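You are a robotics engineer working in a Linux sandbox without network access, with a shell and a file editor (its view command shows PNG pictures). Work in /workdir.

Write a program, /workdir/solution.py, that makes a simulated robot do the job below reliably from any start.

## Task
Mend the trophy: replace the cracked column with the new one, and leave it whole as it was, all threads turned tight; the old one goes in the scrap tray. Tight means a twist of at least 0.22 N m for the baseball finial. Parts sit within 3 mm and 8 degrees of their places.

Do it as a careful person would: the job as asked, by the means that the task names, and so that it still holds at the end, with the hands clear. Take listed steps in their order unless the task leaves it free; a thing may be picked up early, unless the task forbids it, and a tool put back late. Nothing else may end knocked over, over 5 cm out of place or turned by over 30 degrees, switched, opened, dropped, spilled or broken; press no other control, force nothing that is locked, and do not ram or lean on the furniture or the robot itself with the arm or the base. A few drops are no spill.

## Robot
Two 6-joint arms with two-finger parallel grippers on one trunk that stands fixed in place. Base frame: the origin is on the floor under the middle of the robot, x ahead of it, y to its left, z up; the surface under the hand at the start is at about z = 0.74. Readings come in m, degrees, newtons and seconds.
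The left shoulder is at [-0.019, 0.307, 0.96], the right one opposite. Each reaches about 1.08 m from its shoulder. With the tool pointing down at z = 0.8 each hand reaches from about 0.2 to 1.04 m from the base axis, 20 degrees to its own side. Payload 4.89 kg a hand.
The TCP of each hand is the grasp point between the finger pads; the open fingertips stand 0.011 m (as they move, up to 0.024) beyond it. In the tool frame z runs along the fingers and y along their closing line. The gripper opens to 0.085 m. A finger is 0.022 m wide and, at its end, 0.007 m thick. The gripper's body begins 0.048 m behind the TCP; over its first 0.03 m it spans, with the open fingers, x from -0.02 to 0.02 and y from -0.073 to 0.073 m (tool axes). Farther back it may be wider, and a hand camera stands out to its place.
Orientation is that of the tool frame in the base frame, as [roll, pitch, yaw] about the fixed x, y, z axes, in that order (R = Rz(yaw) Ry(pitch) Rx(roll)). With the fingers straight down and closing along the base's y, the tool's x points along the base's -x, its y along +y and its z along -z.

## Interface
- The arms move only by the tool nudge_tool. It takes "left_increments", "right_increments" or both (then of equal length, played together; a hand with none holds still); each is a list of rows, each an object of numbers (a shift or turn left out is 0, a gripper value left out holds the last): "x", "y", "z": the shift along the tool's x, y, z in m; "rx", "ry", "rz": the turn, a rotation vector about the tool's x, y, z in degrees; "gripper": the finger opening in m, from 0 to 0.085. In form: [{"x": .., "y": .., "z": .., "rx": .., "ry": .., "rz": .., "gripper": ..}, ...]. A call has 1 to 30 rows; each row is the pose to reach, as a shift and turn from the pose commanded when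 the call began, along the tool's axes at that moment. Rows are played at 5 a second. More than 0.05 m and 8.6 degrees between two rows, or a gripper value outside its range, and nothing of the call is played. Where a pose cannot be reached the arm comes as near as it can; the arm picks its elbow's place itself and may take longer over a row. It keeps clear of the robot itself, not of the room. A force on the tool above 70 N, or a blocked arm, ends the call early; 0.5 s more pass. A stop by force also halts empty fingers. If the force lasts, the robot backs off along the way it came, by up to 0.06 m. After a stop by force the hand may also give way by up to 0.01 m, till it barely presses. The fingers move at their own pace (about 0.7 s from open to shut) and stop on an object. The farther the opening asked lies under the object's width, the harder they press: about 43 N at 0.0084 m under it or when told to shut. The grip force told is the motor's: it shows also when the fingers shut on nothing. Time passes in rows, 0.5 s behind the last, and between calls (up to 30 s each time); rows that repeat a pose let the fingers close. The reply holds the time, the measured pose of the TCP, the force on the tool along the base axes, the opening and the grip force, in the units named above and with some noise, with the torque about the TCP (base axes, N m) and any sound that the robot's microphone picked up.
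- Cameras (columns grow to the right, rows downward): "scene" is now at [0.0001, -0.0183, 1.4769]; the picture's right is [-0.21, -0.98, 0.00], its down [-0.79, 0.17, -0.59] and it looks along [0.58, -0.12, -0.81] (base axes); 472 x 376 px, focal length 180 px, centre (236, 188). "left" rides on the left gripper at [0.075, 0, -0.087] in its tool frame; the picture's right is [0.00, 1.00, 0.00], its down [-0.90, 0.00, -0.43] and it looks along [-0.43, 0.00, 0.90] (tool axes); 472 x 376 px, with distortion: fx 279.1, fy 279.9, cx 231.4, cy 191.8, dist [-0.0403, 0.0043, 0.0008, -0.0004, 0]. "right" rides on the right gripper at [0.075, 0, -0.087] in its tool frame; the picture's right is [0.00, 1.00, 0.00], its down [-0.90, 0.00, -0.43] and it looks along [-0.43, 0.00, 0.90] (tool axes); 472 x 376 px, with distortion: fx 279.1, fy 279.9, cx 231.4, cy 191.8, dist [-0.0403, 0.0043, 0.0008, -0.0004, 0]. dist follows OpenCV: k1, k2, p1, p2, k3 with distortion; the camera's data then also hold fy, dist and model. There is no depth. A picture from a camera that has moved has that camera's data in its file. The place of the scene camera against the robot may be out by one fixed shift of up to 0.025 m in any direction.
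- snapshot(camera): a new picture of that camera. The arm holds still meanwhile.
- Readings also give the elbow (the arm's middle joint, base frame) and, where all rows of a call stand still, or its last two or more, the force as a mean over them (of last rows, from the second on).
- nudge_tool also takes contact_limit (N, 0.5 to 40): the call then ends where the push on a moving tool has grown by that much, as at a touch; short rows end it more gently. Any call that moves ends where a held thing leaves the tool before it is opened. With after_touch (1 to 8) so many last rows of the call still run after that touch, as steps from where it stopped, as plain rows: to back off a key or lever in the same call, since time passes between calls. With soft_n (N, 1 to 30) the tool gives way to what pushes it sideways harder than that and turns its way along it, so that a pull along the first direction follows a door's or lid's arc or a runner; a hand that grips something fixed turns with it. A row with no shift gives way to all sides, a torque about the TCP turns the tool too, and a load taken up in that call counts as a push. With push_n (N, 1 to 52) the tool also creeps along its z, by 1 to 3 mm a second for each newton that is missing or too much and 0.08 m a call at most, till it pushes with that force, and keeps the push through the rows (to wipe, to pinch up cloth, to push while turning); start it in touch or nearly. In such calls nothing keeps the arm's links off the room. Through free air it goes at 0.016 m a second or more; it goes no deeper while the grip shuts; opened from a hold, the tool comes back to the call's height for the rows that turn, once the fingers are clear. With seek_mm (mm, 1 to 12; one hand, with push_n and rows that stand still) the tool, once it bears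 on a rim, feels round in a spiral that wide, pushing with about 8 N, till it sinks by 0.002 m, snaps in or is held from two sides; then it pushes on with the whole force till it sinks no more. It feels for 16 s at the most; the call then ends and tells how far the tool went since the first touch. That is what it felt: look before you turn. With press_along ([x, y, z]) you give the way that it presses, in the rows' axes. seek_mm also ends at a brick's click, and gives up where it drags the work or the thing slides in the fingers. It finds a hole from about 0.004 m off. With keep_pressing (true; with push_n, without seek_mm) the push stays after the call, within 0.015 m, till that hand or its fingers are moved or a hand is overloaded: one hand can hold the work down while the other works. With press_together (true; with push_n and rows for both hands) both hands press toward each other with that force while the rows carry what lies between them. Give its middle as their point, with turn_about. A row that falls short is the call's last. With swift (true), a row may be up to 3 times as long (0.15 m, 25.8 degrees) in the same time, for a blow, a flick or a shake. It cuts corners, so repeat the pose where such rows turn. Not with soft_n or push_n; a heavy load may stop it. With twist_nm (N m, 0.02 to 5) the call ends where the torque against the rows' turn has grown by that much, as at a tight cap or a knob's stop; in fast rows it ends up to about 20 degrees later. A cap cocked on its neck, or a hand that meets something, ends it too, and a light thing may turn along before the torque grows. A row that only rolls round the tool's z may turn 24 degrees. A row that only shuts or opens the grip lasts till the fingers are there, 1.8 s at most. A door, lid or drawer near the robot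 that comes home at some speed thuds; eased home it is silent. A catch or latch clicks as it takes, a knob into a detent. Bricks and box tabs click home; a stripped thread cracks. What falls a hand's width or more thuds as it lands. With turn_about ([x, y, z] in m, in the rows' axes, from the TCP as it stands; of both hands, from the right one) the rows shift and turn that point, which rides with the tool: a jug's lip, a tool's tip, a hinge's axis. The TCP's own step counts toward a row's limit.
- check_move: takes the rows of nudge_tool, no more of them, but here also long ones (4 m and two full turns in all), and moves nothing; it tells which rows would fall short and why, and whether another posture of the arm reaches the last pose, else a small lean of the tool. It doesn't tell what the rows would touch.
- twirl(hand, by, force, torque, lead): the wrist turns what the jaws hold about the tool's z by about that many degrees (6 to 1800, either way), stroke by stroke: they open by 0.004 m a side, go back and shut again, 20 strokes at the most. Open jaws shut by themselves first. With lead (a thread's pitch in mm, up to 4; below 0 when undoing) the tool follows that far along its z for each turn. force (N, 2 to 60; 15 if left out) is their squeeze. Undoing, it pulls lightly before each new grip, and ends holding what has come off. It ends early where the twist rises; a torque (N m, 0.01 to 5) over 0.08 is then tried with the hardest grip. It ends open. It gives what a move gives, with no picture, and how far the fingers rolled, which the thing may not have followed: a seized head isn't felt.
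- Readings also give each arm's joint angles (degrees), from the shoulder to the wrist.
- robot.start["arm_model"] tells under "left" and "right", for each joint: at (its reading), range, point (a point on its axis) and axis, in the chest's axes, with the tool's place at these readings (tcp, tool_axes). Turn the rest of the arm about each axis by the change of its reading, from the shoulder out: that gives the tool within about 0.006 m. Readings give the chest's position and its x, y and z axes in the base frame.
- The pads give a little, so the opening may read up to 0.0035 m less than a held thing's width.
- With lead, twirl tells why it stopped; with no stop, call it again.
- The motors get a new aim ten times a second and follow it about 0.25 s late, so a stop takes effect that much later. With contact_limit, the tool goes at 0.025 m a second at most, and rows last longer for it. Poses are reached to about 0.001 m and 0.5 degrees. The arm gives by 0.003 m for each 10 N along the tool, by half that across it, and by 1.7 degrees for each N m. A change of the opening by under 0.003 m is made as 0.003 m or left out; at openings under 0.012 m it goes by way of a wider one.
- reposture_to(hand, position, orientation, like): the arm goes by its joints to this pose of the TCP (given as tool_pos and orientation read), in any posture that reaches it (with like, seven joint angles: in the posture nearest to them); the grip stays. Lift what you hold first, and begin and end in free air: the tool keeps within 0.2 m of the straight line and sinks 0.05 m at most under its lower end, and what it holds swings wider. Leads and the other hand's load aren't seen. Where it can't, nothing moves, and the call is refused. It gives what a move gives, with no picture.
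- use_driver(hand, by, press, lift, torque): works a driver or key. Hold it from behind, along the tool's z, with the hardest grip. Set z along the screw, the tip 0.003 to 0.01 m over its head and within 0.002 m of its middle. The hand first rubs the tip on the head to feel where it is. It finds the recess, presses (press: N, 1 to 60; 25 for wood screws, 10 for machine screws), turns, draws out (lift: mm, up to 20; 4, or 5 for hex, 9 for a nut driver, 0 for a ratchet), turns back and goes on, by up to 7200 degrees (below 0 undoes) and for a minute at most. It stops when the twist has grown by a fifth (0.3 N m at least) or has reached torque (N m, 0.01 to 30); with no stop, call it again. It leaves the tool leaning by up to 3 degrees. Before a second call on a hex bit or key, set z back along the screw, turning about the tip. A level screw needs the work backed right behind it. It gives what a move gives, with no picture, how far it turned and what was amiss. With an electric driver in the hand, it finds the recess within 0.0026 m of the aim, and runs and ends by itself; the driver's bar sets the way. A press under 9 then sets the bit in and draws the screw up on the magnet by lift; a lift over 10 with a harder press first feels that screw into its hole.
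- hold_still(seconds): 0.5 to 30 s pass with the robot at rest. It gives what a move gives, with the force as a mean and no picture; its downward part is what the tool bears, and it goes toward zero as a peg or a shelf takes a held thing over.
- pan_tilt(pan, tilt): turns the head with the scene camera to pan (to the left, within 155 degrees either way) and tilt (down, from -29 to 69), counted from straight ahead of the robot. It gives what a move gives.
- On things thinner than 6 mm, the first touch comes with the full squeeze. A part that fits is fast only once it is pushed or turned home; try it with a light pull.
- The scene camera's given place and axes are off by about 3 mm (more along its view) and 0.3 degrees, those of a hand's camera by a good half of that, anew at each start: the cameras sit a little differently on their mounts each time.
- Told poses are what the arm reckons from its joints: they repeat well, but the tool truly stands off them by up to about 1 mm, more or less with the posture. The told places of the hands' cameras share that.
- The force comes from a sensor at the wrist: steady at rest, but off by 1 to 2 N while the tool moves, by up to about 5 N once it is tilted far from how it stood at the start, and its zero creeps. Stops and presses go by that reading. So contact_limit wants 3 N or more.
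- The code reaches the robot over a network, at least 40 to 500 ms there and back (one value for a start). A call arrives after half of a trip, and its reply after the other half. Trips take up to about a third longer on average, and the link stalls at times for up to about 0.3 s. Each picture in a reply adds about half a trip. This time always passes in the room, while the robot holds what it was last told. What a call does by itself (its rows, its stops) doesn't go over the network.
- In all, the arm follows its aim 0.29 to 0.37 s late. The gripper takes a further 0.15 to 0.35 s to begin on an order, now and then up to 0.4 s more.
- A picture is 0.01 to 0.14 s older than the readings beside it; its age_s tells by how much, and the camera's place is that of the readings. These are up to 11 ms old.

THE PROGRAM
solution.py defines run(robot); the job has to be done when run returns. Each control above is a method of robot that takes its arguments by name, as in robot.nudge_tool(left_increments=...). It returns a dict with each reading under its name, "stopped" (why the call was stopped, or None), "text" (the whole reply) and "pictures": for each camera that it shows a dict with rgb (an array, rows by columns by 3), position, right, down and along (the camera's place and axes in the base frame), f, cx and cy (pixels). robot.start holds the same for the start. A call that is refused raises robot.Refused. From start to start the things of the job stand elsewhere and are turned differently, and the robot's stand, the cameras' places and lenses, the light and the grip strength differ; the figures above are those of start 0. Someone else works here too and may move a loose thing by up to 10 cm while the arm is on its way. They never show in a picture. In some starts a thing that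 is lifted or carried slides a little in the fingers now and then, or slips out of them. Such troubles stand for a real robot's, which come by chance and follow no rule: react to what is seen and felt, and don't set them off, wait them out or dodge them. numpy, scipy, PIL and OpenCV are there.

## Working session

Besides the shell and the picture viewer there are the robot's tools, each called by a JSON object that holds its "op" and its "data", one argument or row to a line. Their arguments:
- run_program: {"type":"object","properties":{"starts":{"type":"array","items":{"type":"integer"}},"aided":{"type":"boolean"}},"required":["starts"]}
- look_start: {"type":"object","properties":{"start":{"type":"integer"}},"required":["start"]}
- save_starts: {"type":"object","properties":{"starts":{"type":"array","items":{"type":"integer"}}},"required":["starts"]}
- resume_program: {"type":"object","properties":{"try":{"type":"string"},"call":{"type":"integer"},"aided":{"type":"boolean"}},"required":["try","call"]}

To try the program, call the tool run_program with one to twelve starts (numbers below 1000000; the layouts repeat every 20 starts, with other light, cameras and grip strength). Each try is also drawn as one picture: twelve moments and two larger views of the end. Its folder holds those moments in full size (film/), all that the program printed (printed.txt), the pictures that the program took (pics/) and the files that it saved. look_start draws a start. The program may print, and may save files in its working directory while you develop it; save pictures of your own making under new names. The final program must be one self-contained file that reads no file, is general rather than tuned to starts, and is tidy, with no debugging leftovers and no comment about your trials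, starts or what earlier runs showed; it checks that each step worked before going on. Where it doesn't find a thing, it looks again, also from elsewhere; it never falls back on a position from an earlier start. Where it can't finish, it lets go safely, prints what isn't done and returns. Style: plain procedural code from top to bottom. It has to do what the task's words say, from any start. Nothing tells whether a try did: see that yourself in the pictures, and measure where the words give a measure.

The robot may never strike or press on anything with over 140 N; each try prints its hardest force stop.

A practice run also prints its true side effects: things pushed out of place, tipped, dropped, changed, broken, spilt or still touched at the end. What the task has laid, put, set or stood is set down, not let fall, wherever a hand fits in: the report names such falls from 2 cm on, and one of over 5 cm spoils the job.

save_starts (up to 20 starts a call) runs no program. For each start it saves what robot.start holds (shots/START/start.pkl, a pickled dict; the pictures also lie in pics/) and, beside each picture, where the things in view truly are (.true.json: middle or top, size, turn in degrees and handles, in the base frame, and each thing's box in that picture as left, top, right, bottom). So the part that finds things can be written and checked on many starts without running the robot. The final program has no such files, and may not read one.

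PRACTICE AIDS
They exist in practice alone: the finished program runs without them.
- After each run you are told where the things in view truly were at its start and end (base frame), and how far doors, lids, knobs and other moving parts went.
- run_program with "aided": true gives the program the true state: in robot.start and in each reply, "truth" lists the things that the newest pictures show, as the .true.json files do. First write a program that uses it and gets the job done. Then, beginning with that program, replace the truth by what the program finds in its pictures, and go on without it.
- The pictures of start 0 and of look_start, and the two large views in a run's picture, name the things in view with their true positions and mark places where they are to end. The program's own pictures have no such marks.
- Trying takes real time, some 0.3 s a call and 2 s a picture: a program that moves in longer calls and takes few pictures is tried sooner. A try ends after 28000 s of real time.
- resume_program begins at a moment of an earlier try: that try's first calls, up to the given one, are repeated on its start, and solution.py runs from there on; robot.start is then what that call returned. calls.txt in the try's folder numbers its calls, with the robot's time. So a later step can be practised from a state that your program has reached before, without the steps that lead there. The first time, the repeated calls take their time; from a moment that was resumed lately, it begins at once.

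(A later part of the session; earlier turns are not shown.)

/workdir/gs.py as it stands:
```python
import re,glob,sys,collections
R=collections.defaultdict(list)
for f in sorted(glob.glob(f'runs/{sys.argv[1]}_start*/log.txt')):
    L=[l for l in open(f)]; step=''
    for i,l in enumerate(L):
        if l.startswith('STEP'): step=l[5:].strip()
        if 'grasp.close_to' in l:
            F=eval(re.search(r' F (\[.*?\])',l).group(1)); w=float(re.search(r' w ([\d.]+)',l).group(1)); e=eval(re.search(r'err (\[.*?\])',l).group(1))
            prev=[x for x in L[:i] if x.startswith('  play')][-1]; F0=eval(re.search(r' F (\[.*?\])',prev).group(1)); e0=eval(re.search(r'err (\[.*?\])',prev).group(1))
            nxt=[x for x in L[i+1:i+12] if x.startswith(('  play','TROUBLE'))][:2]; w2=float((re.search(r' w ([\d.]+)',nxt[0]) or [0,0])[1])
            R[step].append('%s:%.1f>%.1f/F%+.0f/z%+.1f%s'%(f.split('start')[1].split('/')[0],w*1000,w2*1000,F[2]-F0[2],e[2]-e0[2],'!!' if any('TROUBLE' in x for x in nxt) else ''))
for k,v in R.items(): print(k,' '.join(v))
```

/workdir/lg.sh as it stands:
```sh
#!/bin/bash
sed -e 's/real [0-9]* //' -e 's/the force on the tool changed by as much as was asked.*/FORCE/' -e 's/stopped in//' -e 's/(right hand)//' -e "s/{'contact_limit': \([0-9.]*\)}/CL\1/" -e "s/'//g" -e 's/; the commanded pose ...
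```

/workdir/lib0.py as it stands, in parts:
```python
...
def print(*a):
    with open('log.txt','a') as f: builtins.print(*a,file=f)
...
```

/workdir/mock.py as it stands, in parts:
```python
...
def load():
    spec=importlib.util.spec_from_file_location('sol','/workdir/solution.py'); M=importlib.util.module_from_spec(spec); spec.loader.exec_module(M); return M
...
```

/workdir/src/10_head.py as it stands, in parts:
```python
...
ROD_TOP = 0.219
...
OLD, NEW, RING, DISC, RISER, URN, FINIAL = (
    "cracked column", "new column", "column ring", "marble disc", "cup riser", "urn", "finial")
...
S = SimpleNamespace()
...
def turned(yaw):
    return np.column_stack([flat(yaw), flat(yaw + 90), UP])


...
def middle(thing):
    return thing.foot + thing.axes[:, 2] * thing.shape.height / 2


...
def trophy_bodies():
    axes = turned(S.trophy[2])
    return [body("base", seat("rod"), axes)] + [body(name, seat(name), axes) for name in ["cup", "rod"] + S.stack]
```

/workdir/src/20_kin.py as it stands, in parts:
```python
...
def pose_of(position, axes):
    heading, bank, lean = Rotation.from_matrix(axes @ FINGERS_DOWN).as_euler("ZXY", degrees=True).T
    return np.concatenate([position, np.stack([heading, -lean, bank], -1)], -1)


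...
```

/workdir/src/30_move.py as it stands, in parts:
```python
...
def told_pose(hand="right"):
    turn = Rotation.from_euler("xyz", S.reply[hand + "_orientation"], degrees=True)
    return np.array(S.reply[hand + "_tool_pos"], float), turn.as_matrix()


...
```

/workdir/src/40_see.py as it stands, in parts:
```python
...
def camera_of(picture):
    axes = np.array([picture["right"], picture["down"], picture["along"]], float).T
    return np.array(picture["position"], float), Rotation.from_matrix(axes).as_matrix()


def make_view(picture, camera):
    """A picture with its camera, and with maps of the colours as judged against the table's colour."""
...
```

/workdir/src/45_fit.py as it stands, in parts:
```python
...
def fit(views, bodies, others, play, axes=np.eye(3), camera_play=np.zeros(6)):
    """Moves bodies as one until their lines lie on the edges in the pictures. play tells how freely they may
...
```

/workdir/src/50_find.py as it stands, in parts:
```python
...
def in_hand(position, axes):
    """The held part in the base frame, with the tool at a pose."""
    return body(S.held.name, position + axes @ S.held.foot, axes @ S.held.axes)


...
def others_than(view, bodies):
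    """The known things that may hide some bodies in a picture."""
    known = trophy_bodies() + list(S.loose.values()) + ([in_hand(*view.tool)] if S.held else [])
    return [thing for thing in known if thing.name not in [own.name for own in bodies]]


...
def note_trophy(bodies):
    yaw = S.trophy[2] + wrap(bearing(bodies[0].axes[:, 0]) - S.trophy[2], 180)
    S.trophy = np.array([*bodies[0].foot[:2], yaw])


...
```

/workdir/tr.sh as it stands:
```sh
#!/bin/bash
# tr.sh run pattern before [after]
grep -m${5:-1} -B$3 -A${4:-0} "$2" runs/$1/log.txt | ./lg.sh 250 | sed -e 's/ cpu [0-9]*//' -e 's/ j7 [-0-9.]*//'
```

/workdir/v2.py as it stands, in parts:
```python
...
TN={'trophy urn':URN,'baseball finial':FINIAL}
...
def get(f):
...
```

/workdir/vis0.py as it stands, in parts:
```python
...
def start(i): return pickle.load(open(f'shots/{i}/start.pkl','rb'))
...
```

```bash
cd /workdir && ./tr.sh 011_start21 "passed its limit" 4 4; ./tr.sh 011_start29 "passed its limit" 4 4; cat runs/011_start21/printed.txt | head -5; grep -B1 -A3 "passed its limit" runs/014_start20/log.txt | grep "|" | cut -c1-600 | head; sed -n 1,12p runs/014_start20/calls.txt | cut -c1-200; grep -n "70 N" runs/014_start20/calls.txt | cut -c1-400 | head -3
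```

```text
route 21 0
  play 740.2 look_at.travel 21 {x: 0.1079, y: 0.2971, z: -0.2147, rx: 27.8133, ry: 4.961, rz: 157.7906, gripper: 0.085}  | [0.4502, -0.4203, 1.0996] [-0.1, -0.2, 0.1] F [-0.2, 0.7, -0.3] T [-0.12, -0.02, 0.02] w 0.0853 err [0.2, -0.3, -0.4] 
LOOK 092_search.look_at_right_none
route 14 0
  play 744.5 look_at.travel 14 {x: -0.5148, y: -0.2439, z: 0.2486, rx: 3.5091, ry: -19.8826, rz: 19.7524, gripper: 0.085}  | [0.9212, -0.6451, 0.8708] [-18.1, 17.9, 0.2] F [-0.4, 1.0, 0.1] T [-0.14, -0.06, -0.01] w 0.0853 err [0.0, 0.0, 0.0] 
      | stops so far: 1, the hardest at 70 N
TROUBLE the arm was stopped on its way ( row 14 : the force on the tool passed its limit at 70 N (the readings are from after the stop)
  play 746.2 feel.shift_by 3 {x: -0.0028, z: -0.0088} CL15 | [0.9212, -0.6452, 0.8795] [-18.1, 17.9, 0.3] F [-3.1, 0.7, -1.7] T [-0.12, -0.27, 0.0] w 0.0853 err [0.0, -0.1, -0.5] 
      | stops so far: 2
LOOK 083_inspect.look_at_right_none
identify marble disc [0.2537, -0.3584, 0.767] 91.0 0.738 0.38420000672340393 0.4179
route 18 0
  play 778.1 look_at.travel 18 {x: -0.1148, y: -0.7619, z: 0.0677, rx: -0.0854, ry: -33.2762, rz: 81.4621, gripper: 0.085}  | [0.9719, -0.598, 0.8506] [-18.1, 18.0, 0.2] F [-6.6, -0.3, 0.5] T [0.07, -0.11, 0.21] w 0.0853 err [0.0, 0.0, 0.0] S
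      | hardest press of base, trunk or arm so far: 75 N
      | stops so far: 3, the hardest at 70 N
TROUBLE the arm was stopped on its way ( row 18 : the force on the tool passed its limit at 70 N (the readings are from after the stop)
Mishap with the cracked column: the scrap tray is not below the hand.
Mishap with the marble disc: the marble disc is not seen in its place.
Mishap with the marble disc: the arm was stopped on its way (stopped in row 14 (right hand): the force on the tool passed its limit at 70 N (the readings are from after the stop); the commanded pose is now the measured one).
The trophy is mended, and the cracked column is in the scrap tray.
  play 55.9 twists.roll_by 1 {'rz': -8.0}  | [0.5016, -0.18, 0.9669] [-131.3, 0.3, -0.6] F [-4.7, -1.2, 3.6] T [0.05, 0.3, 0.07] w 0.034 j7 144.2 err [0.0, 0.0, 0.0] STOP stopped in row 1 (right hand): the force on the tool passed its limit at 70 N (the readings are from after the stop); the commanded pose is now the measured one
      | stops so far: 1, the hardest at 70 N
      | stopped in row 1 (right hand): the force on the tool passed its limit at 70 N (the readings are from after the stop); the commanded pose is now the measured one
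  play 56.9 twists.roll_by 1 {'rz': -8.0}  | [0.5018, -0.18, 0.967] [-124.0, -0.1, -0.6] F [-3.2, -0.8, 3.6] T [0.15, 0.31, -0.11] w 0.0335 j7 136.8 err [0.2, 0.0, 0.1] 
      | stops so far: 1, the hardest at 70 N
1 2.9 s nudge_tool
2 4.8 s nudge_tool
3 5.0 s snapshot
4 9.3 s nudge_tool
5 9.5 s snapshot
6 13.8 s nudge_tool
7 14.0 s snapshot
8 18.3 s nudge_tool
9 18.5 s snapshot
10 21.8 s nudge_tool
11 21.9 s snapshot
12 25.7 s nudge_tool
```

```bash
cd /workdir && python3 gs.py 014 | cut -c1-420; for d in runs/014_start*; do echo "== $d"; grep -B3 -E "TROUBLE.*slipped" $d/log.txt | grep -E "^  play|TROUBLE" | ./lg.sh 200 | sed -e 's/{.*} *|/|/' -e 's/ T \[[^]]*\]//' -e 's/ j7.*//'; done
```

```text
clear_away urn 20:56.5>56.5/F+1/z+0.3 21:56.4>56.4/F+0/z+0.2 29:56.4>56.4/F+1/z+0.3 31:56.3>56.3/F+0/z+0.4 32:56.3>56.3/F+0/z+0.3 33:56.5>56.5/F+1/z+0.3 34:56.4>56.4/F+0/z+0.3 35:56.3>56.0/F+1/z+0.3 36:56.5>56.5/F-0/z-0.9 37:56.4>56.4/F+0/z+1.4 38:56.3>56.3/F+0/z+0.3 39:56.3>56.3/F+1/z+0.3
clear_away cup riser 20:39.3>39.3/F+0/z-0.9 21:37.2>37.2/F+1/z+0.5 29:39.4>39.4/F-0/z+0.0 31:40.0>40.0/F+0/z+0.2 32:39.7>39.1/F+0/z+0.1 33:39.6>39.6/F+0/z+0.1 34:39.6>39.6/F+0/z+0.1 35:38.5>38.5/F+0/z+0.0 36:39.5>39.5/F+0/z+0.0 37:40.1>40.1/F+0/z-0.1 38:38.5>38.5/F+0/z+0.2 39:40.0>40.0/F+0/z+0.1
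clear_away marble disc 20:54.0>54.0/F+0/z+0.1 21:55.9>55.9/F+0/z+0.1 29:57.5>57.5/F+0/z+0.1 31:58.0>58.0/F-0/z+0.1 32:56.0>56.0/F-0/z-0.3 33:57.6>57.6/F+0/z+0.1 34:57.9>57.9/F+0/z+0.0 35:57.7>57.7/F+0/z+0.2 36:57.5>57.5/F+0/z+0.1 37:58.1>58.1/F+0/z+0.4 38:57.6>57.6/F+0/z+0.2 39:58.0>58.0/F+0/z+0.0
clear_away column ring 20:46.7>46.7/F+0/z+0.1 21:48.4>48.4/F+0/z+0.1 29:46.2>46.2/F-0/z+0.3 31:50.1>50.1/F+0/z+0.0 32:48.1>48.1/F+0/z+0.1 33:47.5>47.5/F+0/z+0.1 34:46.5>46.5/F+0/z+0.1 35:49.3>48.6/F+0/z+0.2 36:46.5>46.5/F+0/z+0.4 37:49.7>49.7/F+0/z+0.0 38:46.4>46.4/F-0/z+0.0 39:49.3>49.3/F-0/z+0.8
scrap cracked column 20:42.0>42.0/F-0/z+0.0 21:41.1>41.1/F+0/z-0.1 29:42.2>42.2/F+0/z+0.1 31:39.2>39.2/F-0/z+0.1 32:41.2>41.2/F+0/z+0.0 33:38.9>38.9/F+0/z+0.1 34:41.7>41.7/F+0/z+0.2 35:41.3>41.3/F+0/z+0.1 36:41.5>41.5/F+0/z-0.1 37:41.5>41.5/F+0/z+0.1 38:38.7>38.7/F-0/z-0.1 39:38.9>38.9/F+0/z+0.1
mount new column 20:39.3>39.3/F+0/z+0.2 21:42.1>42.1/F+0/z+0.0 29:40.8>40.8/F+0/z+0.1 31:40.9>40.9/F+0/z-0.2 32:38.9>38.9/F-0/z+0.1 33:40.0>40.0/F-0/z-0.1 33:40.0>40.0/F+0/z+0.0 34:42.0>42.0/F+0/z+0.1 35:41.3>41.3/F+0/z+0.2 36:42.0>42.0/F+0/z+0.2 37:38.9>38.9/F-0/z+0.0 38:38.7>38.7/F+0/z-0.1 39:41.5>41.5/F+0/z+0.0
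mount column ring 20:46.5>46.5/F+0/z+0.9 20:49.3>49.3/F+0/z+0.1 21:48.1>48.1/F+2/z+1.1 29:45.9>45.9/F+0/z+0.2 31:49.6>49.6/F+0/z+0.0 32:46.4>46.4/F-0/z+0.1 33:46.8>46.8/F+1/z+0.3 34:45.9>45.9/F-0/z+0.2 34:48.3>48.3/F+0/z+0.1 35:48.6>48.6/F+0/z+0.2 36:46.0>46.0/F+0/z+0.2 36:46.5>46.5/F+0/z+0.5 37:49.7>49.7/F+0/z+0.0 38:49.9>49.9/F+0/z+0.1 39:49.3>49.3/F+0/z-1.0
mount marble disc 20:54.0>54.0/F+0/z+0.0 21:55.6>55.6/F+1/z+0.6 29:57.5>57.5/F+0/z-0.1 31:56.0>56.0/F+0/z+0.2 32:55.7>55.7/F+0/z+0.2 32:55.7>55.7/F+0/z+0.1 32:57.1>57.1/F-0/z+0.1 33:57.6>57.6/F+0/z+0.2 34:57.3>46.5/F+0/z-0.1!! 34:53.7>53.7/F+0/z+0.3 35:53.6>53.6/F-0/z+0.0 36:58.0>58.0/F+0/z+0.2 37:58.1>58.1/F+0/z+0.1 38:53.9>53.9/F+1/z+1.5 39:53.6>53.6/F+1/z+0.3 39:58.0>58.0/F-0/z+0.3
mount cup riser 20:39.3>39.3/F+0/z+0.1 21:36.9>36.9/F+0/z+0.1 29:39.4>39.4/F+0/z+0.2 31:40.0>40.0/F+0/z+0.0 32:39.1>39.1/F+0/z-0.1 33:40.0>40.0/F+0/z+0.1 34:39.6>27.9/F+0/z+0.2!! 34:38.7>38.7/F+0/z+0.1 35:37.1>37.1/F+0/z+0.1 36:39.5>39.5/F+0/z+0.0 37:37.7>37.7/F+0/z+0.0 37:39.6>39.6/F+0/z+0.1 38:36.7>36.7/F+0/z+0.3 39:40.0>40.0/F-0/z+0.3
mount urn 20:56.5>56.5/F+0/z+0.2 21:56.4>56.4/F+1/z+0.2 29:56.4>56.4/F+0/z+0.3 31:56.3>56.3/F-0/z+0.2 32:56.3>56.3/F+0/z+0.2 33:56.5>56.5/F+0/z+0.2 34:56.4>56.4/F+0/z+0.3 34:56.4>56.4/F+0/z+0.0 35:56.3>56.3/F+0/z+0.1 36:56.5>56.5/F+1/z+0.0 37:56.4>56.4/F+0/z+0.2 38:56.3>56.3/F+0/z+0.3 39:56.3>56.3/F+0/z+0.4
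mount finial 20:34.0>34.0/F+0/z+0.1 20:34.0>34.0/F-0/z+0.2 21:33.5>33.5/F+0/z-0.1 21:34.1>34.1/F+0/z+0.1 29:34.3>34.3/F+1/z+0.2 31:34.4>34.4/F+0/z+0.1 32:34.8>34.8/F+0/z+0.1 32:34.5>34.5/F+1/z+0.3 32:34.8>34.8/F+0/z+0.2 32:34.5>34.5/F+0/z+0.1 32:33.9>33.9/F+0/z+0.3 32:33.9>33.9/F+0/z+0.1 33:34.9>34.9/F+0/z+0.2 33:33.5>33.5/F+0/z+0.0 33:33.8>33.8/F-0/z+0.2 33:33.8>33.8/F+0/z+0.1 33:33.8>33.8/F+0/z+0.3 33:33.8>33.8/F+0
== runs/014_start20
TROUBLE the column ring slipped out of the fingers
== runs/014_start21
== runs/014_start29
== runs/014_start31
== runs/014_start32
  play 179.5 set_down.travel 29 | [0.4825, -0.32, 0.8148] [71.2, -0.3, 0.0] F [0.2, 0.8, 0.5] w 0.0235
TROUBLE the finial slipped out of the fingers
  play 664.0 set_down.travel 13 | [0.5314, -0.3433, 0.8186] [-91.7, -21.4, -3.5] F [-0.8, 0.4, 0.5] w 
TROUBLE the finial slipped out of the fingers
  play 734.1 bring_over_rod.travel 30 | [0.5539, -0.1481, 0.8154] [118.5, -0.9, -0.2] F [0.5, 0.6, 1.0]
TROUBLE the finial slipped out of the fingers
== runs/014_start33
== runs/014_start34
TROUBLE the column ring slipped out of the fingers
  play 526.8 take_up.shift_by 4 | [0.5372, -0.4098, 0.8036] [-29.8, 27.2, 0.2] F [-0.4, -0.7, -1.5] w 0.0465
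TROUBLE the marble disc slipped out of the fingers
  play 608.0 take_up.shift_by 5 | [0.5551, -0.0503, 0.8059] [-29.8, 27.1, 0.1] F [-0.4, -0.5, -1.1] w 0.0279
TROUBLE the cup riser slipped out of the fingers
  play 690.2 bring_over_rod.travel 30 | [0.5391, -0.3823, 0.8693] [23.2, 0.0, -0.1] F [-0.3, 0.0, 0.1]
TROUBLE the urn slipped out of the fingers
== runs/014_start35
TROUBLE the marble disc slipped out of the fingers
  play 553.2 bring_over_rod.travel 30 | [0.6472, -0.311, 0.8148] [90.4, -0.5, 0.4] F [0.2, 0.7, -0.6] w 0.
TROUBLE the finial slipped out of the fingers
== runs/014_start36
TROUBLE the marble disc slipped out of the fingers
  play 456.2 bring_over_rod.travel 21 | [0.4408, -0.1852, 0.8442] [-30.0, 27.0, -0.2] F [0.1, -0.4, -0.8]
TROUBLE the column ring slipped out of the fingers
== runs/014_start37
  play 459.1 bring_over_rod.travel 14 | [0.5374, -0.0703, 0.8681] [24.4, 27.1, 0.2] F [0.0, 1.6, 0.3] w
TROUBLE the cup riser slipped out of the fingers
== runs/014_start38
== runs/014_start39
TROUBLE the marble disc slipped out of the fingers
  play 620.1 bring_over_rod.travel 30 | [0.6596, -0.3074, 0.815] [65.0, -1.0, 0.2] F [-1.7, -0.4, -0.5] T [0.04, -0.27, -0.02
TROUBLE the finial slipped out of the fingers
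  play 683.1 take_up.shift_by 4 | [0.5778, -0.3971, 0.8152] [-18.6, 0.2, -0.1] F [-1.7, -0.2, -0.7] w 0.0232
TROUBLE the finial slipped out of the fingers
```

```bash
cd /workdir && for s in 20 34 35 36 39; do echo "== $s"; grep -m1 -B6 -A8 -E "TROUBLE.*slipped" runs/014_start$s/log.txt | ./lg.sh 260 | sed -e 's/{[^}]*} *|/|/' -e 's/ T \[[^]]*\]//' -e 's/ j7.*//' | grep -v -E "^route|^LOOK"; done
```

```text
== 20
see_held column ring [0.055, -0.4518, -0.128] [0.2882, -0.0686, -0.1461] 0.9085000157356262
  play 429.7 bring_over_rod.travel 24 | [0.4292, -0.2806, 0.8054] [-45.1, 26.8, 0.1] F [1.0, 0.5, -0.2] w 0.0372
      | stops so far: 1, the hardest at 70 N
      = column ring [0.426, -0.302, 0.746] y-116.0 t0
TROUBLE the column ring slipped out of the fingers
STEP regroup column ring
  play 431.3 back_off.open_to 1 | [0.4292, -0.2805, 0.8056] [-45.0, 26.7, 0.2] F [0.93, 0.2, -0.37] w 0.0633
      | stops so far: 1, the hardest at 70 N
  play 435.9 feel.shift_by 19 {x: -0.0336, y: 0.0001, z: -0.0666} CL15 | [0.4292, -0.2806, 0.8795] [-45.0, 26.7, 0.2] F [1.1, 0.2, -0.4] w 0.0633
      | stops so far: 1, the hardest at 70 N
  play 437.9 look_at.travel 6 | [0.4317, -0.1796, 1.0278] [0.1, 19.9, 0.0] F [0.3, 0.8, -1.0] w 0.0853
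      | stops so far: 1, the hardest at 70 N
== 34
see_held column ring [0.5316, -0.0462, -0.2506] [-0.0146, 0.0303, 0.0074] 0.8978000283241272
  play 457.8 bring_over_rod.travel 30 | [0.5049, -0.3906, 1.0192] [-24.0, 26.8, 0.1] F [-0.4, -1.2, -0.6] w 0.0351
      | heard: thud
      = column ring [0.484, -0.449, 0.746] y8.0 t180
TROUBLE the column ring slipped out of the fingers
STEP regroup column ring
  play 459.1 back_off.open_to 1 | [0.505, -0.3903, 1.0192] [-23.8, 26.8, 0.2] F [-0.5, -1.24, -1.22] w 0.0612
  play 460.8 look_at.travel 4 | [0.4487, -0.2496, 1.0282] [-0.1, 20.1, 0.1] F [-1.1, -0.8, -1.2] w 0.0852
on_rod column ring [-2.4958, -0.0373, -0.0] 0.32249999046325684 0.5623
see_trophy [-0.4627, 0.0875] 47.2 0.8557999730110168 1.451
STEP search column ring
== 35
see_held marble disc [-0.3537, -0.3624, 0.4683] [-0.0398, -0.2311, 0.02] 0.8072999715805054
  play 269.3 set_down.travel 30 | [0.5146, -0.4685, 0.8961] [-39.6, 27.1, 0.4] F [-0.2, 0.4, 0.3] w 0.0465
      | heard: thud
      = disc [0.518, -0.472, 0.747] y-169.0 t0
TROUBLE the marble disc slipped out of the fingers
STEP regroup marble disc
  play 270.8 back_off.open_to 1 | [0.5147, -0.4687, 0.8957] [-39.6, 27.1, 0.4] F [-0.57, 0.44, 0.21] w 0.0731
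  play 273.3 look_at.travel 8 | [0.5364, -0.1699, 1.0275] [-0.0, 19.9, -0.3] F [0.0, 0.6, 0.0] w 0.0851
on_rod marble disc [-1.9326, 0.0863, 0.0] 0.28519999980926514 0.2991
see_trophy [-0.1634, 0.1792] 69.6 0.8292999863624573 1.6641
STEP search marble disc
== 36
see_held marble disc [-0.4944, -0.3358, -0.4886] [-0.2665, -0.1222, 0.1354] 0.8166999816894531
  play 292.5 set_down.travel 30 | [0.4947, -0.5852, 0.9451] [-49.9, 26.8, -0.4] F [0.4, 0.1, -0.4] w 0.0455
      | heard: thud
      = disc [0.446, -0.669, 0.753] y126.0 t166
TROUBLE the marble disc slipped out of the fingers
STEP regroup marble disc
  play 294.1 back_off.open_to 1 | [0.4947, -0.5853, 0.9451] [-49.9, 26.8, -0.4] F [0.47, -0.07, -0.24] w 0.0715
      = disc [0.442, -0.675, 0.747] y113.0 t180
  play 296.8 look_at.travel 9 | [0.4589, -0.2238, 1.0275] [-0.1, 19.9, -0.4] F [0.3, -0.8, 0.0] w 0.0853
on_rod marble disc [-2.4244, 2.2536, -0.0] 0.33719998598098755 0.6881
see_trophy [0.1317, -0.4316] 65.5 0.8377000093460083 1.6105
== 39
see_held marble disc [1.3898, -1.1056, -0.8434] [0.0933, -0.3604, -0.0476] 0.7218000292778015
  play 473.4 bring_over_rod.travel 29 | [0.5914, -0.2725, 0.9321] [-104.7, 26.5, 0.0] F [-0.8, 1.4, 0.3] w 0.0464
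      | heard: thud
      = disc [0.605, -0.271, 0.747] y95.0 t0
TROUBLE the marble disc slipped out of the fingers
STEP regroup marble disc
  play 474.6 back_off.open_to 1 | [0.5915, -0.2727, 0.932] [-104.8, 26.6, -0.1] F [-0.49, 1.5, 0.34] w 0.0731
  play 477.8 look_at.travel 11 | [0.4418, -0.1809, 1.0281] [-60.0, 20.1, 0.2] F [-1.5, -0.5, 0.5] w 0.0853
on_rod marble disc [-1.8846, -2.2932, 0.0] 0.2222999930381775 0.3273
see_trophy [-0.4115, 0.008] -84.9 0.7447999715805054 1.5117
STEP search marble disc
```

```bash
cd /workdir && cat > h4.py <<'E'
from v2 import *
from multiprocessing import Pool
def one(f):
    n=int(os.path.basename(f)[:3]); d=os.path.dirname(f)
    g=glob.glob(d+'/%03d*bring_over_rod_right*.pkl'%(n+1))
    if not g: return None
    v2=get(g[0]); 
    if S.held.name not in v2.T or 'trophy base' not in v2.T: return None
    pos,ax=told_pose(); R=turned(pose_of(pos,ax)[3]); h=S.held
    part=(np.array(v2.T[h.name]['centre'])-middle(in_hand(pos,ax)))@R
    my=middle(h)[1]; b=np.array(v2.T['trophy base']['centre'])
    out=[]
    for ff in (f,g[0]):
      v=get(ff)
      for tl in (0,0.001,0.003,0.01):
        bodies=trophy_bodies(); others=others_than(v,bodies)
        bodies,share=fit([v],bodies,others,[0.002,0.002,0,tl,tl,0.01])
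        bodies,share=fit([v],bodies,others,[0.002,0.002,0,tl,tl,0.01])
        tip=bodies[2].foot+bodies[2].axes[:,2]*ROD_TOP
        out.append(((b-tip)@R)[:2])
    return d[-2:],h.name,part[:2],my,np.array(out)
fs=sorted(glob.glob('runs/01[14]_start*/*_bring_over_rod.check_trophy_right*.pkl'))
with Pool(2) as p: res=[r for r in p.map(one,fs) if r]
pickle.dump(res,open('my/h4.pkl','wb'))
E
OMP_NUM_THREADS=1 python3 h4.py; cat > h5.py <<'E'
import pickle,numpy as np
res=pickle.load(open('my/h4.pkl','rb'))
for name in sorted(set(r[1] for r in res))+[None]:
    rs=[r for r in res if r[1]==name or (name is None and r[1]!='finial')]
    print(name,len(rs))
    for fix in (0,1):
        e=np.array([r[2]+[0,fix*r[3]]-r[4] for r in rs])*1000
        print('  fixy',fix,' '.join('[%+.1f %+.1f|%.2f %.2f]'%(*e[:,k].mean(0),*np.sqrt((e[:,k]**2).mean(0))) for k in range(8)))
E
python3 h5.py
```

```text
column ring 23
  fixy 0 [-0.3 -0.1|0.94 0.59] [-0.2 -0.0|0.91 0.62] [-0.1 -0.1|0.88 0.63] [+0.0 -0.1|0.90 0.63] [-0.1 -0.1|0.84 0.62] [-0.1 -0.0|0.85 0.65] [+0.1 -0.0|0.93 0.66] [+0.3 -0.0|1.09 0.66]
  fixy 1 [-0.3 +0.0|0.94 0.66] [-0.2 +0.1|0.91 0.67] [-0.1 +0.0|0.88 0.68] [+0.0 +0.0|0.90 0.67] [-0.1 +0.1|0.84 0.67] [-0.1 +0.1|0.85 0.67] [+0.1 +0.1|0.93 0.67] [+0.3 +0.1|1.09 0.66]
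cup riser 21
  fixy 0 [-0.5 -0.1|1.07 0.61] [-0.5 -0.2|1.06 0.61] [-0.4 -0.2|1.09 0.64] [-0.3 -0.2|1.11 0.66] [-0.5 -0.2|0.91 0.66] [-0.5 -0.2|0.91 0.66] [-0.4 -0.2|0.91 0.69] [-0.4 -0.2|0.90 0.70]
  fixy 1 [-0.5 -0.1|1.07 0.75] [-0.5 -0.1|1.06 0.74] [-0.4 -0.1|1.09 0.75] [-0.3 -0.1|1.11 0.76] [-0.5 -0.1|0.91 0.76] [-0.5 -0.1|0.91 0.74] [-0.4 -0.1|0.91 0.76] [-0.4 -0.1|0.90 0.76]
finial 31
  fixy 0 [+0.4 -0.5|1.33 1.27] [+0.4 -0.5|1.33 1.26] [+0.4 -0.5|1.34 1.26] [+0.4 -0.5|1.34 1.25] [+0.4 -0.5|1.31 1.19] [+0.5 -0.5|1.33 1.23] [+0.6 -0.5|1.35 1.27] [+0.6 -0.5|1.36 1.27]
  fixy 1 [+0.4 -0.3|1.33 0.82] [+0.4 -0.3|1.33 0.82] [+0.4 -0.3|1.34 0.84] [+0.4 -0.3|1.34 0.84] [+0.4 -0.3|1.31 0.76] [+0.5 -0.3|1.33 0.81] [+0.6 -0.3|1.35 0.85] [+0.6 -0.3|1.36 0.86]
marble disc 25
  fixy 0 [-0.5 -0.0|1.04 0.81] [-0.5 -0.1|1.01 0.76] [-0.4 -0.1|1.01 0.77] [-0.4 -0.1|1.07 0.78] [-0.5 +0.0|1.04 0.75] [-0.5 +0.0|1.03 0.73] [-0.4 +0.0|1.02 0.75] [-0.2 +0.0|1.06 0.75]
  fixy 1 [-0.5 +0.0|1.04 0.79] [-0.5 +0.0|1.01 0.72] [-0.4 -0.0|1.01 0.71] [-0.4 -0.0|1.07 0.71] [-0.5 +0.1|1.04 0.72] [-0.5 +0.1|1.03 0.69] [-0.4 +0.1|1.02 0.69] [-0.2 +0.1|1.06 0.70]
new column 24
  fixy 0 [-0.2 -0.1|0.71 0.85] [-0.1 -0.0|0.67 0.81] [+0.3 -0.0|0.82 0.80] [+0.4 -0.1|0.99 0.80] [-0.7 -0.2|1.05 0.84] [-0.5 -0.1|0.94 0.83] [+0.2 -0.1|0.87 0.83] [+0.8 -0.1|1.19 0.84]
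  fixy 1 [-0.2 +0.1|0.71 0.65] [-0.1 +0.2|0.67 0.61] [+0.3 +0.1|0.82 0.58] [+0.4 +0.1|0.99 0.58] [-0.7 +0.0|1.05 0.64] [-0.5 +0.0|0.94 0.64] [+0.2 +0.1|0.87 0.64] [+0.8 +0.0|1.19 0.64]
urn 21
  fixy 0 [+0.4 -0.0|1.02 0.83] [+0.4 +0.0|1.04 0.89] [+0.5 +0.1|1.15 0.98] [+0.5 +0.1|1.20 1.00] [+0.4 +0.0|1.05 0.84] [+0.5 +0.1|1.12 0.88] [+0.7 +0.2|1.24 0.97] [+0.7 +0.2|1.26 0.99]
  fixy 1 [+0.4 +0.1|1.02 0.88] [+0.4 +0.1|1.04 0.95] [+0.5 +0.2|1.15 1.05] [+0.5 +0.2|1.20 1.06] [+0.4 +0.1|1.05 0.90] [+0.5 +0.2|1.12 0.97] [+0.7 +0.3|1.24 1.06] [+0.7 +0.3|1.26 1.07]
None 114
  fixy 0 [-0.2 -0.1|0.96 0.75] [-0.2 -0.1|0.95 0.75] [-0.0 -0.1|0.99 0.77] [+0.0 -0.1|1.05 0.78] [-0.3 -0.1|0.98 0.75] [-0.2 -0.1|0.97 0.76] [+0.0 -0.0|1.00 0.78] [+0.2 -0.0|1.11 0.79]
  fixy 1 [-0.2 +0.0|0.96 0.75] [-0.2 +0.1|0.95 0.74] [-0.0 +0.1|0.99 0.76] [+0.0 +0.0|1.05 0.77] [-0.3 +0.0|0.98 0.74] [-0.2 +0.1|0.97 0.74] [+0.0 +0.1|1.00 0.77] [+0.2 +0.1|1.11 0.77]
```

```bash
cd /workdir && ls runs/014_start33/00[1-7]*.pkl; cat > h6.py <<'E'
from v2 import *
from multiprocessing import Pool
VAR=[(0.0007,4,0),(0.002,4,0),(0.0007,3,0),(0.002,3,0),(0.0007,4,.5),(0.0003,4,.5),(0.0003,3,.5)]
def one(d):
    fs=sorted(glob.glob(d+'/*.pkl')); k=[i for i,f in enumerate(fs) if 'survey.locate_trophy_right' in f][:3]
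    cal=[fs[k[0]-1]]+[fs[i] for i in k]
    held=[f for f in fs if 'fetch.take_up' in f or 'clear_away.take_off' in f][:8]
    out=[]
    for rp,n,off in VAR:
        views=[get(f) for f in cal][-n:]
        for v in views: v.centre=v.centre-off
        _,_,st=pickle.load(open(fs[k[-1]+1],'rb')); S.trophy=st['trophy'].copy(); S.mounting=np.zeros(6)
        for _ in range(2):
            bodies,share=fit(views,trophy_bodies(),[],[0.005,0.005,0,0,0,0.05],camera_play=[0.002]*3+[rp]*3); note_trophy(bodies)
        m=S.mounting.copy(); ys=[]; zs=[]
        for f in held:
            v=get(f); old=S.mounting
            pic,_,_=pickle.load(open(f,'rb')); S.mounting=m; v=make_view(pic,'right'); v.centre=v.centre-off
            if S.held is None or S.held.name in(FINIAL,URN): continue
            th=in_hand(*v.tool); b,sh=fit([v],[th],[],[0.003,0.003,0.003,0.01,0.03,0],v.tool[1]); b,sh=fit([v],b,[],[0.003,0.003,0.003,0.01,0.03,0],v.tool[1])
            if sh>0.6: ys.append(((middle(b[0])-v.tool[0])@v.tool[1])[1])
        out.append([np.median(ys),*m])
    return out
ds=sorted(glob.glob('runs/014_start*'))+sorted(glob.glob('runs/011_start*'))[:11]
with Pool(2) as p: res=np.array(p.map(one,ds))*1000
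for k,v in enumerate(VAR): print(v,'heldy rms %.2f'%np.sqrt((res[:,k,0]**2).mean()),res[:,k,0].round(1).tolist(),'\n   mean',res[:,k,1:].mean(0).round(1),'sd',res[:,k,1:].std(0).round(1))
E
OMP_NUM_THREADS=1 python3 h6.py
```

```text
runs/014_start33/001_locate_trophy.look_at_right_none.pkl
runs/014_start33/002_survey.locate_trophy_right_none.pkl
runs/014_start33/003_survey.locate_trophy_right_none.pkl
runs/014_start33/004_survey.locate_trophy_right_none.pkl
runs/014_start33/005_search.look_at_right_none.pkl
runs/014_start33/006_search.look_at_right_none.pkl
runs/014_start33/007_inspect.look_at_right_none.pklmultiprocessing.pool.RemoteTraceback: 
"""
Traceback (most recent call last):
  File "/workdir/h6.py", line 6, in one
    cal=[fs[k[0]-1]]+[fs[i] for i in k]
            ~^^^
IndexError: list index out of range
"""

The above exception was the direct cause of the following exception:

Traceback (most recent call last):
  File "/workdir/h6.py", line 25, in <module>
    with Pool(2) as p: res=np.array(p.map(one,ds))*1000
                                    ~~~~~^^^^^^^^
IndexError: list index out of range
```

```bash
cd /workdir && ls runs/011_start20/00[1-7]*.pkl; sed -i "s/if 'survey.locate_trophy_right' in f/if 'locate_trophy_right' in f and 'look_at' not in f/" h6.py; sed -i "s/+sorted(glob.glob('runs\/011_start\*'))\[:11\]//" h6.py; OMP_NUM_THREADS=1 python3 h6.py 2>&1 | tail -20
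```

```text
runs/011_start20/001_locate_trophy.look_at_right_none.pkl
runs/011_start20/002__run_code.locate_trophy_right_none.pkl
runs/011_start20/003__run_code.locate_trophy_right_none.pkl
runs/011_start20/004__run_code.locate_trophy_right_none.pkl
runs/011_start20/005__run_code.find_new_scene_none.pkl
runs/011_start20/006_inspect.look_at_right_none.pkl
runs/011_start20/007_inspect.look_at_right_none.pkl
(0.0007, 4, 0) heldy rms 0.49 [0.0, -0.6, -0.1, -0.7, -0.1, 1.0, 0.6, -0.0, -0.0, 0.6, 0.1, -0.4] 
   mean [ 0.  -0.  -0.1 -3.6  1.2 -0.2] sd [1.  1.3 1.5 1.6 1.5 0.7]
(0.002, 4, 0) heldy rms 0.47 [-0.1, -0.6, -0.1, -0.7, -0.0, 0.9, 0.6, -0.1, -0.1, 0.6, -0.0, -0.5] 
   mean [-0.2 -0.3 -0.3 -4.7  2.  -1.6] sd [1.1 1.3 1.5 2.  2.3 2.3]
(0.0007, 3, 0) heldy rms 0.50 [-0.0, -0.7, -0.0, -0.7, -0.2, 1.0, 0.6, -0.0, -0.2, 0.6, 0.0, -0.4] 
   mean [ 0.   0.2  0.4 -2.2  0.9  0.5] sd [1.  1.3 1.5 0.9 1.1 0.5]
(0.002, 3, 0) heldy rms 0.48 [-0.1, -0.7, -0.0, -0.7, -0.1, 0.9, 0.5, -0.1, -0.2, 0.5, -0.1, -0.5] 
   mean [-0.1 -0.1  0.1 -3.5  1.3  0.7] sd [1.  1.3 1.5 1.4 1.5 0.8]
(0.0007, 4, 0.5) heldy rms 0.48 [-0.1, -0.7, -0.1, -0.8, -0.2, 0.9, 0.6, -0.1, -0.1, 0.6, 0.0, -0.4] 
   mean [-0.1 -0.1 -0.2 -2.3 -0.1 -0.5] sd [1.  1.3 1.5 1.6 1.5 0.7]
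(0.0003, 4, 0.5) heldy rms 0.54 [0.1, -0.8, -0.3, -0.8, -0.4, 1.0, 0.7, -0.1, -0.2, 0.6, 0.2, -0.4] 
   mean [-0.1  0.2  0.1 -0.9 -0.1 -0.1] sd [0.9 1.3 1.4 0.6 0.6 0.2]
(0.0003, 3, 0.5) heldy rms 0.54 [0.0, -0.8, -0.2, -0.8, -0.4, 1.0, 0.6, -0.1, -0.3, 0.5, 0.1, -0.4] 
   mean [-0.1  0.2  0.5 -0.4 -0.  -0. ] sd [1.  1.3 1.5 0.3 0.4 0.2]
```

```bash
cd /workdir && cat > h7.py <<'E'
from v2 import *
for d in sorted(glob.glob('runs/014_start*')):
    A=[];y=[];hy=[]
    for f in sorted(glob.glob(d+'/*_right_*.pkl')):
        if f.endswith('none.pkl'): continue
        p,T,st=pickle.load(open(f,'rb')); vars(S).update(st); h=st['held']
        T={TN.get(t['name'],t['name']):t for t in T}
        if h.name not in T: continue
        pos,ax=told_pose(); e=(np.array(T[h.name]['centre'])-pos)@ax[:,1]*1000
        if abs(e)<3: A.append([1,*ax[:2,1]]); y.append(e); hy.append(middle(h)[1]*1000)
    A=np.array(A); c=np.linalg.lstsq(A,y,rcond=None)[0]
    print(d[-2:],len(y),'true-told: corot %.2f base %.2f %.2f'%tuple(c),'resid %.2f'%np.std(A@c-y),'heldy %.2f'%np.median([v for v in hy if abs(v)>1e-9]))
E
python3 h7.py
```

```text
20 37 true-told: corot -0.04 base -0.03 -0.04 resid 0.30 heldy 0.07
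21 36 true-told: corot 0.12 base -0.19 0.02 resid 0.35 heldy -0.63
29 30 true-told: corot -0.01 base 0.29 -0.64 resid 0.36 heldy -0.09
31 30 true-told: corot -0.00 base -0.16 0.04 resid 0.30 heldy -0.62
32 48 true-told: corot -0.03 base 0.22 0.10 resid 0.29 heldy -0.18
33 63 true-told: corot 0.02 base 0.13 0.17 resid 0.28 heldy 0.86
34 32 true-told: corot -0.03 base 0.25 0.36 resid 0.31 heldy 0.67
35 32 true-told: corot -0.03 base 0.05 -0.35 resid 0.30 heldy 0.02
36 30 true-told: corot 0.02 base 0.32 0.00 resid 0.30 heldy -0.01
37 31 true-told: corot -0.16 base 0.10 0.37 resid 0.37 heldy 0.57
38 30 true-told: corot -0.01 base -0.53 0.00 resid 0.32 heldy 0.19
39 34 true-told: corot 0.10 base 0.13 -0.16 resid 0.33 heldy -0.30
```

```bash
cd /workdir && cat > h8.py <<'E'
from v2 import *
for d in sorted(glob.glob('runs/014_start*')):
    E=[]
    for f in sorted(glob.glob(d+'/*_right_*.pkl')):
        p,T,st=pickle.load(open(f,'rb')); vars(S).update(st)
        pos,ax=told_pose(); cp,ca=camera_of(p)
        E.append([*((cp-pos)@ax-S.camera[0])*1000,*Rotation.from_matrix((ax@S.camera[1]).T@ca).as_rotvec()*1000])
    print(d[-2:],(S.camera[0]*1000).round(2),'diff median',np.median(E,0).round(2),'sd',np.std(E,0).round(2))
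E
python3 h8.py
```

```text
20 [ 7.56e+01 -5.00e-02 -8.72e+01] diff median [-0.13  0.14  0.07  0.91 -0.29  0.03] sd [0.42 0.39 0.22 0.98 0.91 0.76]
21 [ 75.3   -0.56 -86.86] diff median [ 0.07  0.37 -0.31 -1.64  0.57  0.72] sd [0.33 0.36 0.28 1.93 1.35 1.3 ]
29 [ 7.555e+01 -3.000e-02 -8.727e+01] diff median [-0.16  0.16  0.08  0.07  1.46  0.09] sd [0.35 0.34 0.23 1.28 1.04 0.88]
31 [ 75.45  -0.7  -87.23] diff median [-0.08  0.31  0.18 -1.12 -0.37 -0.99] sd [0.41 0.44 0.25 0.95 0.99 0.84]
32 [ 75.8  -0.2 -86.7] diff median [-0.2   0.29 -0.34  0.13 -0.5  -0.75] sd [0.49 0.48 0.29 0.98 0.87 0.72]
33 [ 74.9   0.7 -86.9] diff median [ 0.15 -0.32  0.    0.78 -0.55 -0.74] sd [0.35 0.46 0.24 1.25 1.37 1.  ]
34 [ 75.5   0.6 -87.1] diff median [-0.04 -0.4  -0.01  0.41 -0.33 -0.47] sd [0.43 0.34 0.25 0.96 0.82 0.7 ]
35 [ 75.6  -0.3 -86.8] diff median [-0.04 -0.17 -0.23  0.57 -0.52 -0.25] sd [0.4  0.42 0.24 1.07 1.18 0.9 ]
36 [ 74.55  -0.3  -87.03] diff median [ 0.52 -0.21  0.16 -0.81  0.32  0.22] sd [0.44 0.42 0.3  1.12 1.11 1.04]
37 [ 74.8    0.45 -86.9 ] diff median [ 0.21 -0.19 -0.1   0.5   0.7  -0.32] sd [0.32 0.38 0.2  0.86 0.7  0.63]
38 [ 7.555e+01  7.000e-02 -8.723e+01] diff median [-0.07 -0.06  0.04  0.77  0.85  0.51] sd [0.33 0.39 0.27 1.08 1.08 0.82]
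39 [ 75.05  -0.6  -86.77] diff median [-0.03  0.25 -0.26  0.81 -0.49 -0.38] sd [0.36 0.44 0.24 1.   1.09 0.9 ]
```

```bash
cd /workdir && cat > h8.py <<'E'
from v2 import *
for d in sorted(glob.glob('runs/014_start*')):
    A=[];y=[];rot=[]
    for f in sorted(glob.glob(d+'/*_right_*.pkl')):
        p,T,st=pickle.load(open(f,'rb')); vars(S).update(st)
        pos,ax=told_pose(); cp,ca=camera_of(p)
        A.append(np.hstack([ax,np.eye(3)])); y.append((cp-pos)*1000); rot.append(Rotation.from_matrix(ax.T@ca).as_rotvec())
    A=np.vstack(A); y=np.concatenate(y); c=np.linalg.lstsq(A,y,rcond=None)[0]
    print(d[-2:],'tool',c[:3].round(2),'base',c[3:].round(2),'res',(A@c-y).reshape(-1,3).std(0).round(2),'rot',np.degrees(np.median(rot,0)).round(2), np.degrees(Rotation.from_matrix(S.camera[1]).as_rotvec()).round(2))
print({k:v for k,v in p.items() if k!='rgb'})
st=pickle.load(open('shots/3/start.pkl','rb')); print({k:v for k,v in st['pictures']['right'].items() if k!='rgb'}); print(st['right_tool_pos'],st['right_orientation']); print(st['text'][:1500])
E
python3 h8.py; cat start0/pics/000_right.json
```

```text
20 tool [ 7.506e+01  2.000e-02 -8.731e+01] base [-0.53 -0.06 -0.29] res [0.18 0.21 0.18] rot [-19.99 -20.02  88.42] [-20.04 -20.04  88.41]
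21 tool [ 7.501e+01 -2.000e-02 -8.740e+01] base [ 0.12 -0.45 -0.35] res [0.22 0.18 0.26] rot [-20.04 -19.92  88.41] [-19.93 -19.88  88.4 ]
29 tool [ 7.507e+01 -6.000e-02 -8.731e+01] base [-0.43  0.15 -0.27] res [0.21 0.22 0.23] rot [-19.97 -19.95  88.32] [-19.91 -20.02  88.33]
31 tool [ 7.512e+01 -1.000e-02 -8.719e+01] base [-0.33 -0.5  -0.22] res [0.19 0.23 0.24] rot [-19.95 -20.01  88.4 ] [-19.93 -19.95  88.46]
32 tool [ 7.504e+01 -2.000e-02 -8.735e+01] base [-0.67 -0.19 -0.43] res [0.19 0.2  0.2 ] rot [-19.99 -19.97  88.43] [-20.02 -19.94  88.46]
33 tool [ 75.07   0.   -87.19] base [ 0.21  0.56 -0.26] res [0.19 0.22 0.22] rot [-20.06 -19.98  88.42] [-20.13 -19.98  88.45]
34 tool [ 7.510e+01 -1.000e-02 -8.726e+01] base [-0.41  0.34 -0.25] res [0.22 0.19 0.22] rot [-19.98 -19.96  88.37] [-20.02 -19.97  88.39]
35 tool [ 7.511e+01 -3.000e-02 -8.726e+01] base [-0.4  -0.54 -0.37] res [0.2  0.18 0.19] rot [-20.06 -19.99  88.37] [-20.13 -19.99  88.38]
36 tool [ 7.511e+01 -5.000e-02 -8.706e+01] base [ 0.27 -0.61 -0.15] res [0.26 0.22 0.25] rot [-20.01 -19.92  88.33] [-19.96 -19.9   88.32]
37 tool [ 7.513e+01 -1.000e-02 -8.720e+01] base [ 0.24  0.45 -0.14] res [0.17 0.23 0.18] rot [-20.02 -20.    88.36] [-20.01 -20.05  88.38]
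38 tool [ 7.516e+01  2.000e-02 -8.702e+01] base [-0.53  0.14  0.05] res [0.16 0.22 0.24] rot [-20.06 -19.99  88.32] [-20.04 -20.05  88.29]
39 tool [ 75.03  -0.   -87.26] base [-0.03 -0.54 -0.25] res [0.23 0.21 0.24] rot [-19.98 -19.95  88.38] [-20.03 -19.97  88.4 ]
{'position': array([ 0.4511, -0.1706,  1.1151]), 'right': array([0.9417, 0.3363, 0.0102]), 'down': array([ 0.2993, -0.8512,  0.4314]), 'along': array([ 0.1538, -0.4031, -0.9021]), 'f': 279.1, 'cx': 231.4, 'cy': 191.8, 'fy': 279.9, 'dist': array([-0.0403,  0.0043,  0.0008, -0.0004,  0.    ]), 'model': 'radial', 'age_s': 0.056}
{'position': array([ 0.4631, -0.4331,  1.2665]), 'right': array([-2.3e-03,  1.0e+00, -5.0e-04]), 'down': array([0.9034, 0.0023, 0.4289]), 'along': array([ 4.289e-01,  5.000e-04, -9.034e-01]), 'f': 279.1, 'cx': 231.4, 'cy': 191.8, 'fy': 279.9, 'dist': array([-0.0403,  0.0043,  0.0008, -0.0004,  0.    ]), 'model': 'radial', 'age_s': 0.047}
[0.5389, -0.433, 1.1794] [-180.0, 0.0, -179.9]
clock: 0.0
left_tool_pos: [0.4683, 0.0749, 1.1639]
left_orientation: [-179.9, 0.0, -180.0]
left_force: [-0.2, 0.0, 0.0]
left_wrist_torque: [0.01, -0.02, 0.0]
left_gripper_width: 0.0851
left_grip_force: 0.1
left_joint angles: [25.7, 3.5, 0.0, 83.4, 86.9, 90.0, 25.7]
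left_elbow: [0.0799, 0.403, 1.384]
right_tool_pos: [0.5389, -0.433, 1.1794]
right_orientation: [-180.0, 0.0, -179.9]
right_force: [-0.1, 0.0, 0.0]
right_wrist_torque: [0.0, -0.01, 0.0]
right_gripper_width: 0.0851
right_grip_force: 0.0
right_joint angles: [-17.8, -4.1, 0.0, 88.6, 84.5, 90.0, -17.8]
right_elbow: [0.0328, -0.4041, 1.3839]
chest position: [0.0, 0.0001, 0.9598]
chest axes: [[1.0, 0.0, 0.0], [0.0, 1.0, 0.0], [0.0, 0.0, 1.0]]
head pan, tilt: [-7.8, 55.9]
{"position": [0.395, -0.305, 1.3158], "right": [-0.0007, 1.0, 0.0021], "down": [0.9021, -0.0003, 0.4315], "along": [0.4315, 0.0021, -0.9021], "f": 279.1, "cx": 231.4, "cy": 191.8, "fy": 279.9, "dist": [-0.0403, 0.0043, 0.0008, -0.0004, 0], "model": "radial", "age_s": 0.02}
```

```bash
cd /workdir && cat > h9.py <<'E'
from v2 import *
for d in sorted(glob.glob('runs/01[14]_start*')):
    prev=None; out=[]
    for f in sorted(glob.glob(d+'/*_right_*.pkl')):
        if f.endswith('none.pkl'): prev=None; continue
        p,T,st=pickle.load(open(f,'rb')); vars(S).update(st); h=st['held']
        T={TN.get(t['name'],t['name']):t for t in T}
        if h.name not in T: continue
        pos,ax=told_pose(); e=(np.array(T[h.name]['centre'])-pos)@ax*1000; dt=(np.array(T[h.name]['centre'])-middle(in_hand(pos,ax)))*1000
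        if prev is None: 
            if np.linalg.norm(dt)>2.6: out.append('%s first %s t%d'%(os.path.basename(f)[:3]+h.name[-4:],dt.round(1),T[h.name]['tilt']))
        elif np.linalg.norm(e-prev)>1.8: out.append('%s %s t%d'%(os.path.basename(f)[:3]+h.name[-4:],(ax@(e-prev)).round(1),T[h.name]['tilt']))
        prev=e
    print(d[5:],'; '.join(out))
E
python3 h9.py
```

```text
011_start20 
011_start21 
011_start22 
011_start23 049lumn [ 0.4  0.6 -2.4] t177
011_start24 
011_start25 010nial [-0.1 -1.6 -0.8] t0; 021iser [ 1.6 -0.9 -0.5] t0; 037lumn [ 1.9 -0.5  0. ] t1; 072nial [-0.4 -2.2 -0.2] t2
011_start26 036lumn first [ 1.2  0.3 -4.3] t0; 048ring [ 2.7 -0.1  0.5] t1
011_start27 
011_start28 
011_start29 050lumn [ 1.4 -1.3 -0.2] t0
011_start30 
011_start32 
014_start20 055ring [ 2.1  1.8 -0.5] t1; 061disc [ 0.4 -0.5 -6.4] t3
014_start21 
014_start29 072nial [-1.2 -1.3 -0.5] t1
014_start31 
014_start32 033ring [ 2.5 -0.5 -0.9] t0; 117nial [-0.2  0.   2.1] t1; 123nial [ 0.2 -0.1  4.2] t3
014_start33 
014_start34 
014_start35 
014_start36 009nial first [ 0.2 -0.2 -3.5] t2
014_start37 
014_start38 
014_start39 016urn [-1.2  0.9  2.3] t4
```

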